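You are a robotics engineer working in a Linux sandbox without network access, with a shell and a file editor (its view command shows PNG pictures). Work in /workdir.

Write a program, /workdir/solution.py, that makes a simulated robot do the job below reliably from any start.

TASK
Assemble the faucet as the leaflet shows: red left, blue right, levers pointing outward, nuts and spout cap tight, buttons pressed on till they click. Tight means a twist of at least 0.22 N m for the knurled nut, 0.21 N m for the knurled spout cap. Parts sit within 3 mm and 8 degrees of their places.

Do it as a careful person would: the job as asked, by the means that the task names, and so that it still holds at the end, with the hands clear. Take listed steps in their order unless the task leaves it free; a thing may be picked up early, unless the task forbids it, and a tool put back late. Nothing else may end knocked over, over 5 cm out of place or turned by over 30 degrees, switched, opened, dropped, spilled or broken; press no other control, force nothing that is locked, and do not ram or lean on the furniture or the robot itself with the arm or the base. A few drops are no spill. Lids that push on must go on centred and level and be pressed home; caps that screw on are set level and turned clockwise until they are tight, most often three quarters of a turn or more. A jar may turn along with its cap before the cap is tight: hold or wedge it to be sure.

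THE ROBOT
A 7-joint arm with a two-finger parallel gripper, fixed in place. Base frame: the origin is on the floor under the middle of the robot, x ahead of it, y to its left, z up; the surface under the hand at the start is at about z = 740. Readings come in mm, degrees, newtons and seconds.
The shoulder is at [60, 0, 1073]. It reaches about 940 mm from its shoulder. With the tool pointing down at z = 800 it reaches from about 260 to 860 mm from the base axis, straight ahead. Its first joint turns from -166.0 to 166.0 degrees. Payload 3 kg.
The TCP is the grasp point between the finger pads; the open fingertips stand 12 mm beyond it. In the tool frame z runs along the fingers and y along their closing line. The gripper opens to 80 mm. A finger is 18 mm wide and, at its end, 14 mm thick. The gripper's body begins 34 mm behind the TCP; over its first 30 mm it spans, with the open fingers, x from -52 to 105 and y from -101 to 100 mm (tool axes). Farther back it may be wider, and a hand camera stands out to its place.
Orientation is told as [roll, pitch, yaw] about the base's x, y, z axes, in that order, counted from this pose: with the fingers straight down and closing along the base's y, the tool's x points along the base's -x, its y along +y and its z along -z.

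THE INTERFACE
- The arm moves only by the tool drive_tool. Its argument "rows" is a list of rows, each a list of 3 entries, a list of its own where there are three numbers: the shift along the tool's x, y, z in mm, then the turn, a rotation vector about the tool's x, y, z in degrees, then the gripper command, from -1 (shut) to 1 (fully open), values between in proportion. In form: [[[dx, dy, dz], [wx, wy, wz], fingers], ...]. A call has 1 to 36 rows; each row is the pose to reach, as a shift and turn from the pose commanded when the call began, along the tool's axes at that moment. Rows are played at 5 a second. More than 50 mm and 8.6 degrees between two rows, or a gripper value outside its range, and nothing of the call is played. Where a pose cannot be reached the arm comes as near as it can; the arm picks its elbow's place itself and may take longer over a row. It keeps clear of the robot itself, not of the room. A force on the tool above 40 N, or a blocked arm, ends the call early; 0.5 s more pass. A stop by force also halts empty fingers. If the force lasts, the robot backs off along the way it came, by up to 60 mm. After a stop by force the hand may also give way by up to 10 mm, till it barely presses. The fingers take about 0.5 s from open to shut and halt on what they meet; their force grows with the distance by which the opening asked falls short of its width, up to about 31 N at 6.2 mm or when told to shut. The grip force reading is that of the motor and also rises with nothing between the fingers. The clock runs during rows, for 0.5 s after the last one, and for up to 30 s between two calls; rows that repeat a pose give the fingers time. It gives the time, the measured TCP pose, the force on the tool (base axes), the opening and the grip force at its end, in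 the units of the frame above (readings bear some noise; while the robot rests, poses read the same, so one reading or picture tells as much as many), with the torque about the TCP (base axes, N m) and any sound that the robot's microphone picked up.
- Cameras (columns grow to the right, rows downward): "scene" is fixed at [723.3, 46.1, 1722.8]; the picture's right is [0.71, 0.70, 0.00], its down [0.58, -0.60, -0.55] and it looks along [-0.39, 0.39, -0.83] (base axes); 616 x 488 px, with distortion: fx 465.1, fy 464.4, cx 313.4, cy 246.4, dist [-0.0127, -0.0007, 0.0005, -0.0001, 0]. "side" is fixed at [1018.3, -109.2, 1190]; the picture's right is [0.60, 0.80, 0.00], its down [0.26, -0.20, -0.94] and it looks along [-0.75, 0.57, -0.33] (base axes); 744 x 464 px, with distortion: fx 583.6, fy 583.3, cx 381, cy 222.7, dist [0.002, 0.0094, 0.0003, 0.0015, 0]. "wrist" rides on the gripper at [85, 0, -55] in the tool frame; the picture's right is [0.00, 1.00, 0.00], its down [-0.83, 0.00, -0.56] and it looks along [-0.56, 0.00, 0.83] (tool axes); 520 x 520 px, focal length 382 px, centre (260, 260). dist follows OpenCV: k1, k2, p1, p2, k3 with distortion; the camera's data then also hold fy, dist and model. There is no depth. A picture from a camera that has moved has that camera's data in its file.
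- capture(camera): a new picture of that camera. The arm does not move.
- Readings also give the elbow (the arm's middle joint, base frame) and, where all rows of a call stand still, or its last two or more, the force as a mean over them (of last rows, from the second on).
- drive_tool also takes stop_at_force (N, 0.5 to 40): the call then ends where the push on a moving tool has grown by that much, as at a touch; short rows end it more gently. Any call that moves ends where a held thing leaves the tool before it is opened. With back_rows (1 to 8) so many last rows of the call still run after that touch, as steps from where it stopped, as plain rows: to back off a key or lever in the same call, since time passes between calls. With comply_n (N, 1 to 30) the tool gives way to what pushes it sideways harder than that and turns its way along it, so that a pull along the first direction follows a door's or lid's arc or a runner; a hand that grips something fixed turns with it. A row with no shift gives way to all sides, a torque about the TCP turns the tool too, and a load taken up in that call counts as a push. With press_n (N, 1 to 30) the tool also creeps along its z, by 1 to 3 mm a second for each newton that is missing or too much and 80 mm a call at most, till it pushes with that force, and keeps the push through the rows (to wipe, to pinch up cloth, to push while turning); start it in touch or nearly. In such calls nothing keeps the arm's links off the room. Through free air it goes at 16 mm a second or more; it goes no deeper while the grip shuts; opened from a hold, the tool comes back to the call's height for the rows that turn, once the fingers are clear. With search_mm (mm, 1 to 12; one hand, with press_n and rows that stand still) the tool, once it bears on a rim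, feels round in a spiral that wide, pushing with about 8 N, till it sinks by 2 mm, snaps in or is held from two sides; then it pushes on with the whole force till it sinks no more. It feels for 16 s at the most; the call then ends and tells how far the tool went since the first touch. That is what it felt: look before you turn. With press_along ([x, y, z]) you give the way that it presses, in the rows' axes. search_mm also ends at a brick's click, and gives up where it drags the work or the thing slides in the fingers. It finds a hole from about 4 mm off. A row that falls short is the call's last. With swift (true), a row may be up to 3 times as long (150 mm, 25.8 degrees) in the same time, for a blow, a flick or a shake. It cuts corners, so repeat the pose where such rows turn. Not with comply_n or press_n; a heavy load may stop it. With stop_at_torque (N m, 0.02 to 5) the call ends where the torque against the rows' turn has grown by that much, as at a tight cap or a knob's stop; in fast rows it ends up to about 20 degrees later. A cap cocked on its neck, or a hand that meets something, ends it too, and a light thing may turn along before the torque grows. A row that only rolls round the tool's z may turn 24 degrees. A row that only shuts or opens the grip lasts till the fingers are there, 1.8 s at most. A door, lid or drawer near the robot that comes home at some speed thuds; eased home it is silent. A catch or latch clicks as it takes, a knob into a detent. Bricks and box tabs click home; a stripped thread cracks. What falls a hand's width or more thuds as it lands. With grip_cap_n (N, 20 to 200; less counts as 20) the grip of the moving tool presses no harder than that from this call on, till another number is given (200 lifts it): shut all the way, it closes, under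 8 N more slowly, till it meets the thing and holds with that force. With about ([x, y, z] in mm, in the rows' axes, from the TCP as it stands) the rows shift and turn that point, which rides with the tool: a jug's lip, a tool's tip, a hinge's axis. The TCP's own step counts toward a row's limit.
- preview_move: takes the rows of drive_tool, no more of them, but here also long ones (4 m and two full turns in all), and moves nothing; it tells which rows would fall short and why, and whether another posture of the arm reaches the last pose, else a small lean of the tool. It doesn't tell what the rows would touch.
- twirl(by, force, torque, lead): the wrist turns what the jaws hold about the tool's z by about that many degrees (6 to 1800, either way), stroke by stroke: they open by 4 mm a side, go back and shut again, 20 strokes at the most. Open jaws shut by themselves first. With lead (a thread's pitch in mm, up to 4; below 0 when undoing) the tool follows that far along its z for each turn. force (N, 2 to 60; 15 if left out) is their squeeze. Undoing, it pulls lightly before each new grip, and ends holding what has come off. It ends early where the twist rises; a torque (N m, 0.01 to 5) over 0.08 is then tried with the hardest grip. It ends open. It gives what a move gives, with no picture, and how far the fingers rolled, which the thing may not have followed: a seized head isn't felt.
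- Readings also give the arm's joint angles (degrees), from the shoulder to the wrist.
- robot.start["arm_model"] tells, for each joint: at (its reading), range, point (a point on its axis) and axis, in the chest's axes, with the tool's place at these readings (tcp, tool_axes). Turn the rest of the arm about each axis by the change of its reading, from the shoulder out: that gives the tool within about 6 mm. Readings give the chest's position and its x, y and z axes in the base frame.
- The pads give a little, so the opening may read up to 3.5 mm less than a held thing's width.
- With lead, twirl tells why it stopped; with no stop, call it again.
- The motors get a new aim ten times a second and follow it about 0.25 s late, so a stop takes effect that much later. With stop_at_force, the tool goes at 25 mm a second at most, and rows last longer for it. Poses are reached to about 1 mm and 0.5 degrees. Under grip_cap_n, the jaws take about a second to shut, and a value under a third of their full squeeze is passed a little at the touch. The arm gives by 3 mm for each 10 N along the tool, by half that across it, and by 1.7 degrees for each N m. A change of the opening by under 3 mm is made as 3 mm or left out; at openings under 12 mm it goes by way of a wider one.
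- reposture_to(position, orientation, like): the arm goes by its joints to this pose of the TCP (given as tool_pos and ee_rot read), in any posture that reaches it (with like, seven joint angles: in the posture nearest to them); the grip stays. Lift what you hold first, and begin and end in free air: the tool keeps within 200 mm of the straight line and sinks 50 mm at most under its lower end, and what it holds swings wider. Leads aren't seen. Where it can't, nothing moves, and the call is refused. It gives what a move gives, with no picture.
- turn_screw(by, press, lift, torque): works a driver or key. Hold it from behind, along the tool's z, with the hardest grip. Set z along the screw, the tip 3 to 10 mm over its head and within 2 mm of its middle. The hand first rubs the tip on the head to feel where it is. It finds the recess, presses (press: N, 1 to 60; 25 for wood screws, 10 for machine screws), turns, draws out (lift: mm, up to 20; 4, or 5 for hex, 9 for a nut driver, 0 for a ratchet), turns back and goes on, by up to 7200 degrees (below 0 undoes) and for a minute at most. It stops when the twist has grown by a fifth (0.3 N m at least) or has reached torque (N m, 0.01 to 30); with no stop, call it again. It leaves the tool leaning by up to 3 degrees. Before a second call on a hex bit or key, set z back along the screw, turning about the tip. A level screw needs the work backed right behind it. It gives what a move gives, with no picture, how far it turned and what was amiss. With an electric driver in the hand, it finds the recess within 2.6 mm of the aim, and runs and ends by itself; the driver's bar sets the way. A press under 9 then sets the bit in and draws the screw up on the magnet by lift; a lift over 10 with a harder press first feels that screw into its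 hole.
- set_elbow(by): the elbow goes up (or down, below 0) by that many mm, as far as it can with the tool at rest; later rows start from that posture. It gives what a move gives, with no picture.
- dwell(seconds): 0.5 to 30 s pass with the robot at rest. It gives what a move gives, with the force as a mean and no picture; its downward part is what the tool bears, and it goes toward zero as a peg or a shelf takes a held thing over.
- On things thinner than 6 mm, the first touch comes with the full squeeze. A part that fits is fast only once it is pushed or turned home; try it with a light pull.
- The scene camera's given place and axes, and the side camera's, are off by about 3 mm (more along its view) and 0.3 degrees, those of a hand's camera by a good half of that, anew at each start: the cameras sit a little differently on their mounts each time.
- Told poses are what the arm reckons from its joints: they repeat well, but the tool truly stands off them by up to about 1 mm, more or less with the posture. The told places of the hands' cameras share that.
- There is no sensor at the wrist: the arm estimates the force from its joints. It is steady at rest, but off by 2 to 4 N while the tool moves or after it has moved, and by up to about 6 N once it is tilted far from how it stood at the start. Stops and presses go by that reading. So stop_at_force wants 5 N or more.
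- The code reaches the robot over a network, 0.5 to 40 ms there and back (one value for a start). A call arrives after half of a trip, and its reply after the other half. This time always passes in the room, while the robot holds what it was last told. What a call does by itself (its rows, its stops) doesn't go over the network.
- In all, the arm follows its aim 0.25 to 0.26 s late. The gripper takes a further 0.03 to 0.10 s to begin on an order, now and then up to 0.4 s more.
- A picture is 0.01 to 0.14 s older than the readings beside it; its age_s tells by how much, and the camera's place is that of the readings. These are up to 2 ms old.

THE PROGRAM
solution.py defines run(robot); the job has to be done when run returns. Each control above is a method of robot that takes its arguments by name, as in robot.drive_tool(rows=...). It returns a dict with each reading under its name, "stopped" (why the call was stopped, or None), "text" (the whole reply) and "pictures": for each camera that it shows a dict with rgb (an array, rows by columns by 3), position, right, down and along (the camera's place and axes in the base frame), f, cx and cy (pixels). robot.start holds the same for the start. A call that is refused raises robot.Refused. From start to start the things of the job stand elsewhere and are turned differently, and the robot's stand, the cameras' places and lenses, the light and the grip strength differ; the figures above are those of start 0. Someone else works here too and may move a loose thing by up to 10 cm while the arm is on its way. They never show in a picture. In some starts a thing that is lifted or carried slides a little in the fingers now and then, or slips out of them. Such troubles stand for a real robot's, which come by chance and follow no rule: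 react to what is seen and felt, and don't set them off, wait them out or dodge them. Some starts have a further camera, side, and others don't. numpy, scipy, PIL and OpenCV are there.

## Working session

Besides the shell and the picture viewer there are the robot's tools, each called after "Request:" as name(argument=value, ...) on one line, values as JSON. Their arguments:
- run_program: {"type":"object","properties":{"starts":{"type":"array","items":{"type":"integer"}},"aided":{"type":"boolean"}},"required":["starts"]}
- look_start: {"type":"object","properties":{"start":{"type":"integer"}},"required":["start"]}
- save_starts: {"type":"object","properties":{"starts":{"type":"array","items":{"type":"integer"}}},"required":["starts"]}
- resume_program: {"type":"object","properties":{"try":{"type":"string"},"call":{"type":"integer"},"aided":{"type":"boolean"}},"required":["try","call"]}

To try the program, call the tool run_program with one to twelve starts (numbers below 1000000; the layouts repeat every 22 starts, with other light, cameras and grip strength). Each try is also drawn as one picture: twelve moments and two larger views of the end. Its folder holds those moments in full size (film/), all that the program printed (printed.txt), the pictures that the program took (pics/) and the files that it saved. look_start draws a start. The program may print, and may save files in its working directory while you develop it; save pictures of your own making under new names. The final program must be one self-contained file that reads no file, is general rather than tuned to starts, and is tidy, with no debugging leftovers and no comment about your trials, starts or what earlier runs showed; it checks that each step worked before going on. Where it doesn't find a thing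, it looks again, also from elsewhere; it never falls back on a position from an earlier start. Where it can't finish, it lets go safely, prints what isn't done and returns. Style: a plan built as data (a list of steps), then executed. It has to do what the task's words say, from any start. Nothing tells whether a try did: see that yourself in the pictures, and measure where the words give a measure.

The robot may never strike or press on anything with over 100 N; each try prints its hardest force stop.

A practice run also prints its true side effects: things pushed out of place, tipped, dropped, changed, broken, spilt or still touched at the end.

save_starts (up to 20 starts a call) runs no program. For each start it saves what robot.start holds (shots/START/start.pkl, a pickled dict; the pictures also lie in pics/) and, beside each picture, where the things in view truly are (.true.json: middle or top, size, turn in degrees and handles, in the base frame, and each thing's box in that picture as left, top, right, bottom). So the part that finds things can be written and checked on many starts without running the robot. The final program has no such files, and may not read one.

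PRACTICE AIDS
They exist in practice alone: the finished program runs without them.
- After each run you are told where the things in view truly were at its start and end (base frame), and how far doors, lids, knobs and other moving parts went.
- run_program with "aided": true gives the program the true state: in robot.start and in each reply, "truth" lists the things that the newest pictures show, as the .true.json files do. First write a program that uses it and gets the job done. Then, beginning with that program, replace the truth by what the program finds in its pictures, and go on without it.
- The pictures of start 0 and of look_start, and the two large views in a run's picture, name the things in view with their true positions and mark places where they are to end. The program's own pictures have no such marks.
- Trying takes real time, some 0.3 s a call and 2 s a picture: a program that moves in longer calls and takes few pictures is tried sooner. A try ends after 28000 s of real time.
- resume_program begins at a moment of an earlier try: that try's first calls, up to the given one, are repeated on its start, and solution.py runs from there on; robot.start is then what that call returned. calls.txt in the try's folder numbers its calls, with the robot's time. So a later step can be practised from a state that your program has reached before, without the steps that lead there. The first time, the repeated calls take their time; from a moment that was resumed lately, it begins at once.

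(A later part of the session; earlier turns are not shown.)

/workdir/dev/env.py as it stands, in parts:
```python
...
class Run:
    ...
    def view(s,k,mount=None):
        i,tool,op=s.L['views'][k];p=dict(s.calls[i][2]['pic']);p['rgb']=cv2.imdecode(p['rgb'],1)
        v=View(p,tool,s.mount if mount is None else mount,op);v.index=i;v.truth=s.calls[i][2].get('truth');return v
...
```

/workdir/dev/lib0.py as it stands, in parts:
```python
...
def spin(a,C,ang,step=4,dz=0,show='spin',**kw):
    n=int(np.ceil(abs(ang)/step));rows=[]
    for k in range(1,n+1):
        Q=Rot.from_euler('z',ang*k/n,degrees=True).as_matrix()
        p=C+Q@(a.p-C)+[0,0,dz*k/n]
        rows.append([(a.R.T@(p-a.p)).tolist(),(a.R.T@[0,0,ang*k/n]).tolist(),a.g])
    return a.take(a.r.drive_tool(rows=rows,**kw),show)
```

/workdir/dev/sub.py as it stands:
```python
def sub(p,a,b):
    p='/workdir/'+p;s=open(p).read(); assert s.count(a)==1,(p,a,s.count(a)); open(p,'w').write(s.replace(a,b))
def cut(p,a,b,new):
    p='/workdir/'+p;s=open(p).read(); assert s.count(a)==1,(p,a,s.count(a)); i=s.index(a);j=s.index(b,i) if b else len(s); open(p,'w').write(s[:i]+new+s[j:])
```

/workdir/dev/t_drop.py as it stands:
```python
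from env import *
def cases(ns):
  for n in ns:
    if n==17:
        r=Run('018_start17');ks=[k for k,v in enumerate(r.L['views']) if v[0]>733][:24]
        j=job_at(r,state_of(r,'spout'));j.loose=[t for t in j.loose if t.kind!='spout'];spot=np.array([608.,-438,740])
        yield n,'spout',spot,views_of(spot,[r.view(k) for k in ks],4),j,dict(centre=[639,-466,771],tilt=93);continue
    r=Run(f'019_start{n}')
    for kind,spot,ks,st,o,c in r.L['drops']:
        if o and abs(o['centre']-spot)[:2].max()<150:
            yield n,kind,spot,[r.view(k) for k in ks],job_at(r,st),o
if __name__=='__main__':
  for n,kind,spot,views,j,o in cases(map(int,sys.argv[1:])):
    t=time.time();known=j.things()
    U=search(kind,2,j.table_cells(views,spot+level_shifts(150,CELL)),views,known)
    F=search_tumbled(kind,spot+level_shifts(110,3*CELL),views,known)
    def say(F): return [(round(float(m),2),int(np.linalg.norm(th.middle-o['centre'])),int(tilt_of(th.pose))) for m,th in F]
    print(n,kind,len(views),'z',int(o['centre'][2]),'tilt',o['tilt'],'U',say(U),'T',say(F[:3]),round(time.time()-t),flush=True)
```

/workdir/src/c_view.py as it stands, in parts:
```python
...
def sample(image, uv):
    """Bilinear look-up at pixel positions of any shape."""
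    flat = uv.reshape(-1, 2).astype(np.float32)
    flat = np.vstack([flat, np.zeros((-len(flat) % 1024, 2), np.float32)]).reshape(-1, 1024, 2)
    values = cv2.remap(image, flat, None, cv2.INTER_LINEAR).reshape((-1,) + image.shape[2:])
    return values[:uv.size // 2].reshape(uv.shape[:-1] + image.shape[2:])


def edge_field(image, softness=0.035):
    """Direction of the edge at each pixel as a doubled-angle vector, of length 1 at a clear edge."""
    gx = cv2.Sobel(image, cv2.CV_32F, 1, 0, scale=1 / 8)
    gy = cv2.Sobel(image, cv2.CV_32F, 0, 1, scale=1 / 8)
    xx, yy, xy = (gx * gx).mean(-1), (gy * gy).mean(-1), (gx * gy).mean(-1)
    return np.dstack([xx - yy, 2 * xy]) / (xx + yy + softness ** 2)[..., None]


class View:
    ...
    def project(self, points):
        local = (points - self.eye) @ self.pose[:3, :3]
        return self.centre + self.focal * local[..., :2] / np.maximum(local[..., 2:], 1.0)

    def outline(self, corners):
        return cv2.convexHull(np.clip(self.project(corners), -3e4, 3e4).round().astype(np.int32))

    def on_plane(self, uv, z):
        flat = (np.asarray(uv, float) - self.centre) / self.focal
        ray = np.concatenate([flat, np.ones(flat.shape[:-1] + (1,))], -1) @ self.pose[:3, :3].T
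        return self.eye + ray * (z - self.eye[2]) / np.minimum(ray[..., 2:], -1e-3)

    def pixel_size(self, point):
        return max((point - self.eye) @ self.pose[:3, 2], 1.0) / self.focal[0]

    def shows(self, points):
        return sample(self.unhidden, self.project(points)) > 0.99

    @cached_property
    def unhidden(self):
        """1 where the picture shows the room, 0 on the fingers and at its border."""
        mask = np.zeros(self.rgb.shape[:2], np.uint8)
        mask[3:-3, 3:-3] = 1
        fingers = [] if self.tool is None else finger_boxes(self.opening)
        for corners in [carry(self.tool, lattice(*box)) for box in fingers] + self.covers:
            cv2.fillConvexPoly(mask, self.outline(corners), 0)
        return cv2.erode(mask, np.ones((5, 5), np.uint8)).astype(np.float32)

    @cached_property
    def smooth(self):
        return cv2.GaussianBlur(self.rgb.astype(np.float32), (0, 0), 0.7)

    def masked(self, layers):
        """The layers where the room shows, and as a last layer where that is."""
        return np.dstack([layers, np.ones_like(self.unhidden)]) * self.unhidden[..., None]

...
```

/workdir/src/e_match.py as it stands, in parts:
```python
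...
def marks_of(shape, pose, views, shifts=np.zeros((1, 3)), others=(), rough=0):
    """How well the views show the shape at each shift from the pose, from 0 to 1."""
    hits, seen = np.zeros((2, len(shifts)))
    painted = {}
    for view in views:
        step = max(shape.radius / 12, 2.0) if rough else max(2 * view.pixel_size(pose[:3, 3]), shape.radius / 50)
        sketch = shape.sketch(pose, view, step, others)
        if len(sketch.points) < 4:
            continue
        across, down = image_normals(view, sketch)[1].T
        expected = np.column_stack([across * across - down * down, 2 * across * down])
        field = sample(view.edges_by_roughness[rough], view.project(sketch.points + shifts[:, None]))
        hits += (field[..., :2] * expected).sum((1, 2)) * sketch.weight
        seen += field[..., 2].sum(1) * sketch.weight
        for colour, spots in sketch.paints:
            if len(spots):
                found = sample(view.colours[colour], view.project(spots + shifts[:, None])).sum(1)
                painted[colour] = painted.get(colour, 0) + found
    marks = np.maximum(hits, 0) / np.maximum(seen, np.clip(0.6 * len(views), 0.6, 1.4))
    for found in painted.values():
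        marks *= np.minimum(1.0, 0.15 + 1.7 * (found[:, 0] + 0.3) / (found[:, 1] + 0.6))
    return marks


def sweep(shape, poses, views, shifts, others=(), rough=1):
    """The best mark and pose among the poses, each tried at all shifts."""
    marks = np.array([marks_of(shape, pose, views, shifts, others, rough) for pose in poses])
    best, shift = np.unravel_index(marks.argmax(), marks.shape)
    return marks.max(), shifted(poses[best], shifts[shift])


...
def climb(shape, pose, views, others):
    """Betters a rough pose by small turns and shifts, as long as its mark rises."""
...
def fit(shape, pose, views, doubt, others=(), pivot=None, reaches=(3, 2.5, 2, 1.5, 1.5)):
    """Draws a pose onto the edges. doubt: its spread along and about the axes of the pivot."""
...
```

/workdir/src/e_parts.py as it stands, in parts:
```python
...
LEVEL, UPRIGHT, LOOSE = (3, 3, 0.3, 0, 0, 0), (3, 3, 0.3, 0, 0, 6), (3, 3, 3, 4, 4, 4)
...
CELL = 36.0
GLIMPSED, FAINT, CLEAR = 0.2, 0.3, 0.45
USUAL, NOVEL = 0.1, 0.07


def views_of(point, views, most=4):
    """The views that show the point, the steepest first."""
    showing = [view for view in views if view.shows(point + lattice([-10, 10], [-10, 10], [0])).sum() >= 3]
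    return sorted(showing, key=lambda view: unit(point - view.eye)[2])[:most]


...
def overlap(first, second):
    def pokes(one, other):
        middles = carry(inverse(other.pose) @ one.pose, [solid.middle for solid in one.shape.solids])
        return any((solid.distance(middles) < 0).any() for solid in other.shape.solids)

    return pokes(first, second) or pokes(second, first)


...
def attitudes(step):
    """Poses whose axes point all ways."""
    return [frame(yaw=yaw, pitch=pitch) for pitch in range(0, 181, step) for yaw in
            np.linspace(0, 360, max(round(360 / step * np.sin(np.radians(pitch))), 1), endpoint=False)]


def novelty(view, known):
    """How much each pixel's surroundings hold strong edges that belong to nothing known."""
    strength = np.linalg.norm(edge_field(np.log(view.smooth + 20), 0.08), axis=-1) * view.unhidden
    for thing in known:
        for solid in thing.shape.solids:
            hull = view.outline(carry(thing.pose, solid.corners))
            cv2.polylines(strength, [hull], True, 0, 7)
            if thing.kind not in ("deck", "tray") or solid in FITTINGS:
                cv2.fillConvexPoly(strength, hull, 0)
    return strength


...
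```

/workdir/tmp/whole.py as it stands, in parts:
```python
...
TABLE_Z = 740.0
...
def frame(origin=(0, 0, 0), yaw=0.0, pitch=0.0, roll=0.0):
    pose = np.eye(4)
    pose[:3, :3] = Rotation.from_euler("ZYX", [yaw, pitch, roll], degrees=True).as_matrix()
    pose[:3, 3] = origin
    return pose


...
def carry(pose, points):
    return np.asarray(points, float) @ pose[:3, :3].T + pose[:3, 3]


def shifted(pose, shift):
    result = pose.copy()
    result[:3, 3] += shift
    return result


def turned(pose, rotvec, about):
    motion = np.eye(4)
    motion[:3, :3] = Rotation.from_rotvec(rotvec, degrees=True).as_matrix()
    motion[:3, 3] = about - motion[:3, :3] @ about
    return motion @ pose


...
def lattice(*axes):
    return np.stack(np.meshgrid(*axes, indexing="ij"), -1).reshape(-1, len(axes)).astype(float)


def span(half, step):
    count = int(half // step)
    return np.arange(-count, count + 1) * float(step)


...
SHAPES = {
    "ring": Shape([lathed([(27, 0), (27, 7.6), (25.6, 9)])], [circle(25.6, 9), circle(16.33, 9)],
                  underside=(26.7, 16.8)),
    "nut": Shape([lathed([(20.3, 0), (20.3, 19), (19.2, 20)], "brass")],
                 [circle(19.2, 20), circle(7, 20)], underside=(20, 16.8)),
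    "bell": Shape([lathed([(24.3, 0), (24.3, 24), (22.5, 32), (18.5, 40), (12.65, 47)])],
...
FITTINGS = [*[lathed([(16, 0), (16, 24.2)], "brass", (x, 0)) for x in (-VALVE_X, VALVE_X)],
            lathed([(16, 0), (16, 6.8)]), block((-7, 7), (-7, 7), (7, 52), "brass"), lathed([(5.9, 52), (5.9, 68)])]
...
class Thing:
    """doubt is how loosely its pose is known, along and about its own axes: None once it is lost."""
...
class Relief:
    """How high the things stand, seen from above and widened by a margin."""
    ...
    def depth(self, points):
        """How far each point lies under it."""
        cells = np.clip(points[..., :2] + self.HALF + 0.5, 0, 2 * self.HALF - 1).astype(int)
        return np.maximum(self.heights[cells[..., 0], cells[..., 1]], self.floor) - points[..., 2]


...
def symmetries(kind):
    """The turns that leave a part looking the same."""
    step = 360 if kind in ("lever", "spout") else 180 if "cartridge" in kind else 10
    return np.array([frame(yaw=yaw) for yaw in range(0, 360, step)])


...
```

View /workdir/tmp/a.png

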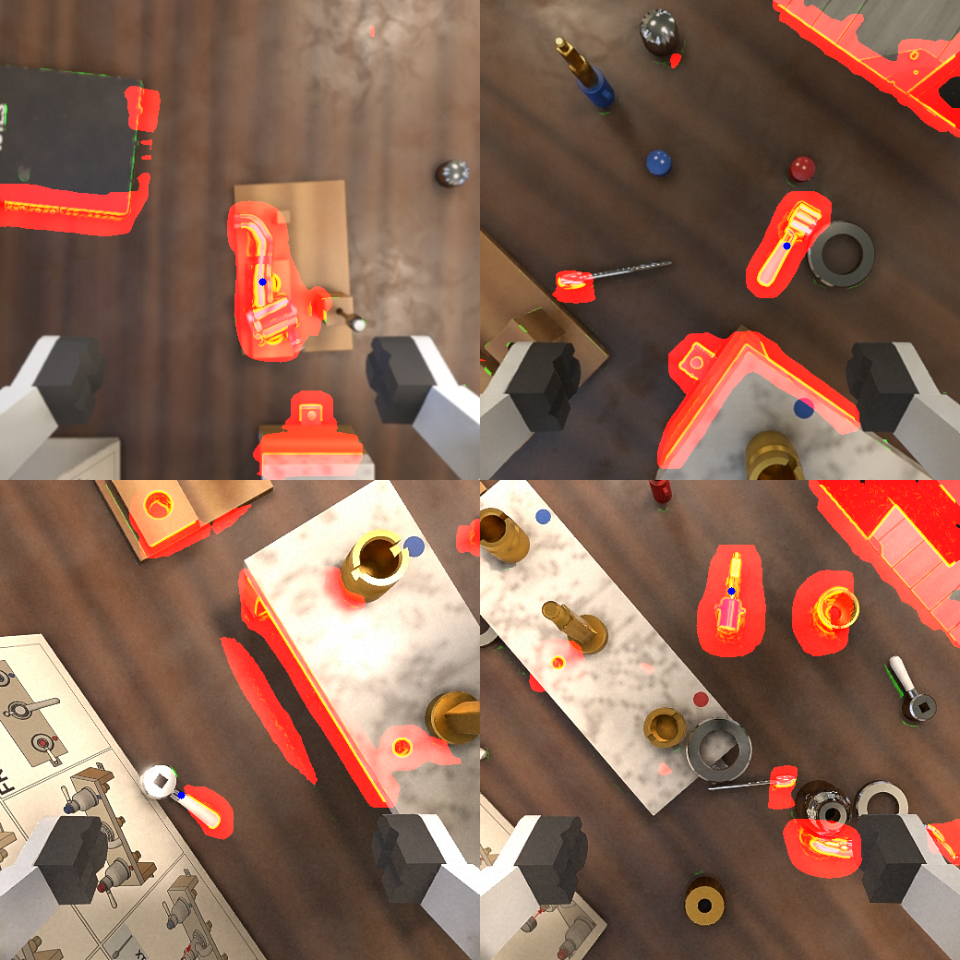

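```bash
cd /workdir/dev; export OMP_NUM_THREADS=1; python3 - <<'E'
from sub import *
p='src/e_parts.py'
cut(p,'def novelty(',None,'''def novelty(view, known, size):
    """How full of strong edges that belong to nothing known a patch of that size round each pixel is."""
    strength = view.strong_edges.copy()
    for thing in known:
        cv2.polylines(strength, [view.pixels(carry(thing.pose, line)) for line in thing.shape.lines], False, 0, 7)
        for solid in thing.shape.solids:
            hull = cv2.convexHull(view.pixels(carry(thing.pose, solid.corners)))
            cv2.polylines(strength, [hull], True, 0, 7)
            if thing.kind not in BASES or solid in FITTINGS:
                cv2.fillConvexPoly(strength, hull, 0)
    return cv2.blur(strength, (round(size / view.pixel_size(view.on_plane(view.centre, TABLE_Z))),) * 2)


def novel_places(size, middles, views, known):
    """Round each middle, the spots just over the table, tray or deck where something new shows; the newest first."""
    ground = Relief([thing for thing in known if thing.kind in BASES], 0)
    maps, places = {view: novelty(view, known, size) for view in views}, []
    for middle in middles:
        spots = middle + lattice(*[span(1.5 * CELL, 3)] * 2, range(4, 135, 5))
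        spots, near = spots[abs(ground.depth(spots) + 24) < 22], views_of(middle, views, 3)
        if len(near) > 1:
            values = np.array([sample(maps[view], view.project(spots)) for view in near])
            hidden = ~np.array([view.shows(spots) for view in near])
            values = np.where(hidden.sum(0) > len(near) - 2, 0, (values + hidden).min(0))
            if values.max() > NOVEL:
                places.append((values.max(), spots[values > 0.55 * values.max()], near))
    return sorted(places, key=by_mark, reverse=True)


def search_tumbled(kind, middles, views, known):
    """Marks and poses for a part that lies anyhow: its round core is sought first, then its spin."""
    shape, core, found = SHAPES[kind], SHAPES[kind].core, []
    spins = range(0, 360, 6) if len(symmetries(kind)) < 3 else [0]
    for _, spots, near in novel_places(1.6 * min(core.radius, 30), middles, views, known)[:6]:
        poses = [shifted(pose, spots.mean(0) - carry(pose, core.middle))
                 for pose in attitudes(10 if core.radius > 40 else 15)]
        guesses = [sweep(core, [pose], near, spots - spots.mean(0), rough=2) for pose in poses]
        tried = []
        for _, pose in sorted(guesses, key=by_mark, reverse=True):
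            if len(tried) < 5 and all(abs(pose[:3, 2] @ other[:3, 2]) < 0.9 for other in tried):
                tried.append(pose)
        for pose in tried:
            pose = climb(core, pose, near, known)
            poses = [turned(pose, flip * pose[:3, 0], carry(pose, core.middle)) for flip in (0, 180)]
            for pose in poses:
                _, pose = sweep(shape, [pose @ frame(yaw=spin) for spin in spins], near, lattice(*[span(3, 3)] * 3), rough=2)
                pose = climb(shape, pose, near, known)
                thing = Thing(kind, fit(shape, pose, near, LOOSE, known, frame(carry(pose, shape.middle))), LOOSE)
                if thing.low[2] > TABLE_Z - 7 and not any(overlap(thing, other) for other in known if other.kind not in BASES):
                    found.append((marks_of(shape, thing.pose, near, others=known)[0], thing))
        if max(map(by_mark, found), default=0) > 0.55:
            break
    return sorted(found, key=by_mark, reverse=True)
''')
sub(p,'USUAL, NOVEL = 0.1, 0.07\n','USUAL, NOVEL = 0.1, 0.08\nBASES = ("deck", "tray")\n')
v='src/c_view.py'
sub(v,'''self.outline(corners), 0)''','''cv2.convexHull(self.pixels(corners)), 0)''')
sub(v,'''    def outline(self, corners):
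        return cv2.convexHull(np.clip(self.project(corners), -3e4, 3e4).round().astype(np.int32))
''','''    def pixels(self, points):
        return np.clip(self.project(points), -3e4, 3e4).round().astype(np.int32)
''')
cut(v,'    @cached_property\n    def busy','    @cached_property\n    def colours','''    @cached_property
    def strong_edges(self):
        """Near 1 at edges that are much stronger than wood grain."""
        return np.linalg.norm(edge_field(np.log(self.smooth + 20), 0.08), axis=-1) * self.unhidden

    @cached_property
    def busy(self):
        return cv2.blur(self.strong_edges, (21, 21))

''')
sub('src/e_match.py','''        step = max(shape.radius / 12, 2.0) if rough else''','''        step = rough * max(shape.radius / 12, 2.0) or''')
E
grep -n "step = rough" ../src/e_match.py
(python3 t_drop.py 17 2 6 > ../tmp/f1.txt 2>&1 &) ; timeout 570 python3 t_drop.py 7 13 > ../tmp/f2.txt 2>&1; cat ../tmp/f1.txt ../tmp/f2.txt
```

```text
15:        step = rough * max(shape.radius / 12, 2.0) or max(2 * view.pixel_size(pose[:3, 3]), shape.radius / 50)
17 spout 4 z 771 tilt 93 U [] T [(0.28, 36, 90), (0.23, 174, 59), (0.2, 34, 5)] 81
2 rod 3 z 745 tilt 86 U [] T [(0.7, 1, 88), (0.7, 1, 88), (0.69, 1, 88)] 8
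2 spout 3 z 765 tilt 19 U [(0.64, 2, 19)] T [(0.62, 1, 18), (0.62, 1, 18), (0.58, 2, 18)] 29
2 bell 3 z 835 tilt 0 U [] T [(0.71, 0, 1), (0.68, 1, 3), (0.68, 1, 3)] 10
2 nut 3 z 761 tilt 90 U [(0.39, 13, 0)] T [(0.7, 1, 88), (0.66, 0, 90), (0.52, 8, 144)] 13
2 ring 3 z 744 tilt 0 U [(0.76, 0, 0)] T [(0.77, 2, 172), (0.77, 2, 172), (0.77, 3, 175)] 12
2 lever 3 z 750 tilt 90 U [(0.42, 1, 0)] T [(0.6, 230, 142), (0.5, 230, 35), (0.47, 163, 90)] 60
2 blue button 3 z 749 tilt 90 U [(0.57, 4, 0)] T [(0.78, 1, 84), (0.63, 2, 88), (0.61, 1, 30)] 38
2 red button 3 z 746 tilt 0 U [(0.86, 1, 0)] T [(0.87, 1, 6), (0.87, 1, 6), (0.78, 1, 35)] 6
2 ring 3 z 744 tilt 180 U [(0.88, 245, 0), (0.51, 2, 0)] T [(0.88, 245, 0), (0.88, 245, 1), (0.88, 245, 0)] 34
2 bell 3 z 865 tilt 49 U [] T [(0.62, 0, 49), (0.62, 0, 49), (0.62, 0, 49)] 8
2 blue cartridge 3 z 750 tilt 90 U [(0.4, 0, 89)] T [(0.43, 0, 92), (0.42, 0, 90), (0.31, 4, 112)] 118
2 red cartridge 3 z 750 tilt 90 U [(0.38, 0, 90)] T [(0.44, 0, 89), (0.44, 0, 89), (0.44, 0, 89)] 97
6 spout 3 z 765 tilt 19 U [(0.56, 1, 18)] T [(0.56, 1, 18), (0.56, 1, 18), (0.56, 1, 18)] 26
6 rod 3 z 745 tilt 86 U [] T [(0.61, 88, 95), (0.6, 93, 100), (0.59, 93, 72)] 7
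6 nut 3 z 750 tilt 0 U [(0.9, 0, 0)] T [(0.9, 0, 1), (0.9, 0, 1), (0.9, 0, 1)] 12
7 rod 3 z 745 tilt 86 U [(0.33, 206, 0)] T [(0.63, 1, 87), (0.63, 1, 87), (0.63, 1, 87)] 8
7 spout 3 z 765 tilt 19 U [(0.64, 1, 17)] T [(0.66, 2, 18), (0.66, 2, 18), (0.63, 1, 17)] 27
7 ring 3 z 816 tilt 0 U [] T [(0.75, 1, 0), (0.75, 1, 0), (0.74, 1, 0)] 19
7 lever 3 z 749 tilt 25 U [] T [(0.5, 18, 47), (0.5, 14, 47), (0.47, 19, 130)] 63
7 ring 3 z 744 tilt 0 U [(0.82, 0, 0)] T [(0.81, 0, 175), (0.81, 1, 1), (0.81, 0, 175)] 10
7 blue cartridge 3 z 750 tilt 90 U [(0.53, 0, 89)] T [(0.52, 0, 92), (0.52, 0, 92), (0.08, 74, 175)] 94
7 nut 3 z 822 tilt 0 U [(0.57, 202, 0)] T [(0.8, 0, 0), (0.8, 0, 0), (0.8, 0, 0)] 23
7 lever 3 z 749 tilt 180 U [(0.72, 0, 0)] T [(0.76, 0, 174), (0.76, 0, 174), (0.76, 0, 173)] 14
7 red cartridge 3 z 852 tilt 0 U [] T [(0.63, 0, 0), (0.63, 0, 0), (0.63, 0, 0)] 26
7 red button 3 z 746 tilt 0 U [(0.85, 0, 0)] T [(0.86, 1, 4), (0.85, 1, 3), (0.81, 1, 11)] 6
7 blue button 3 z 746 tilt 0 U [(0.91, 0, 0)] T [(0.12, 234, 83), (0.09, 60, 75), (0.09, 186, 84)] 39
13 rod 3 z 745 tilt 86 U [] T [(0.68, 0, 88), (0.67, 1, 90), (0.67, 1, 90)] 9
13 spout 3 z 765 tilt 19 U [] T [(0.67, 1, 18), (0.67, 1, 18), (0.66, 1, 17)] 25
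13 cap 3 z 750 tilt 0 U [(0.65, 0, 0)] T [(0.69, 2, 3), (0.64, 1, 1)] 5
13 nut 3 z 822 tilt 0 U [] T [(0.82, 0, 0), (0.82, 0, 0), (0.82, 0, 0)] 46
13 nut 3 z 750 tilt 0 U [(0.91, 0, 0)] T [(0.92, 0, 1), (0.91, 0, 1), (0.91, 0, 1)] 12
13 bell 3 z 764 tilt 180 U [(0.37, 5, 0)] T [(0.73, 4, 167), (0.73, 4, 168), (0.71, 3, 168)] 8
13 blue cartridge 3 z 822 tilt 90 U [] T [(0.48, 0, 89), (0.47, 0, 90), (0.46, 0, 90)] 74
13 ring 3 z 744 tilt 0 U [(0.79, 0, 0)] T [(0.79, 1, 0), (0.79, 1, 0), (0.79, 1, 0)] 8
13 ring 3 z 760 tilt 40 U [] T [(0.62, 128, 83), (0.62, 127, 95), (0.6, 127, 86)] 13
13 lever 3 z 750 tilt 90 U [(0.43, 2, 0)] T [(0.68, 4, 89), (0.47, 3, 13), (0.45, 3, 170)] 12
13 blue button 3 z 749 tilt 90 U [(0.66, 3, 0)] T [(0.88, 2, 83), (0.81, 2, 49), (0.8, 2, 50)] 18
```

```bash
pkill -f t_drop.py; cd /workdir; ls src dev runs tmp | head -120; wc -l src/*
```

```text
dev:
build.py
efit.py
env.py
lib0.py
meas.py
q.py
sub.py
t_detect.py
t_drop.py
t_feas.py
t_feas2.py
t_grasp.py
t_seat.py
tail.py
truth.py
x_drop.py
x_job.py
x_nut.py
x_survey.py

runs:
003_start12
004_start0
005_start0
006_start0
007_start0
008_start0
009_start0
010_start0
011_start1
011_start5
012_start46
012_start47
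012_start50
012_start54
012_start56
012_start57
012_start60
012_start61
013_start0
013_start1
014_start0
014_start12
014_start14
014_start16
014_start17
014_start2
014_start20
014_start5
015_start5
016_start0
016_start12
016_start14
017_start11
017_start14
017_start16
017_start17
018_start14
018_start16
018_start17
018_start20
019_start13
019_start2
019_start6
019_start7

src:
a_base.py
b_hand.py
c_view.py
d_shapes.py
e_match.py
e_parts.py
f_room.py
g_move.py
h_survey.py
i_grasp.py
j_handle.py
k_job.py
l_run.py

tmp:
a.png
b.png
c.png
corr0.npy
deck0.pkl
deck1.pkl
deck10.pkl
deck11.pkl
deck12.pkl
deck13.pkl
deck14.pkl
deck15.pkl
deck16.pkl
deck17.pkl
deck18.pkl
deck19.pkl
deck2.pkl
deck20.pkl
deck21.pkl
deck3.pkl
deck4.pkl
deck5.pkl
deck6.pkl
deck7.pkl
deck8.pkl
deck9.pkl
deckfind.py
f1.txt
f2.txt
lay.py
lay2.py
mont.py
mount0.npy
o1
o2
p.pkl
src_018
  116 src/a_base.py
  186 src/b_hand.py
  112 src/c_view.py
  195 src/d_shapes.py
  134 src/e_match.py
  181 src/e_parts.py
   73 src/f_room.py
  126 src/g_move.py
  142 src/h_survey.py
  105 src/i_grasp.py
  187 src/j_handle.py
  247 src/k_job.py
   11 src/l_run.py
 1815 total
```

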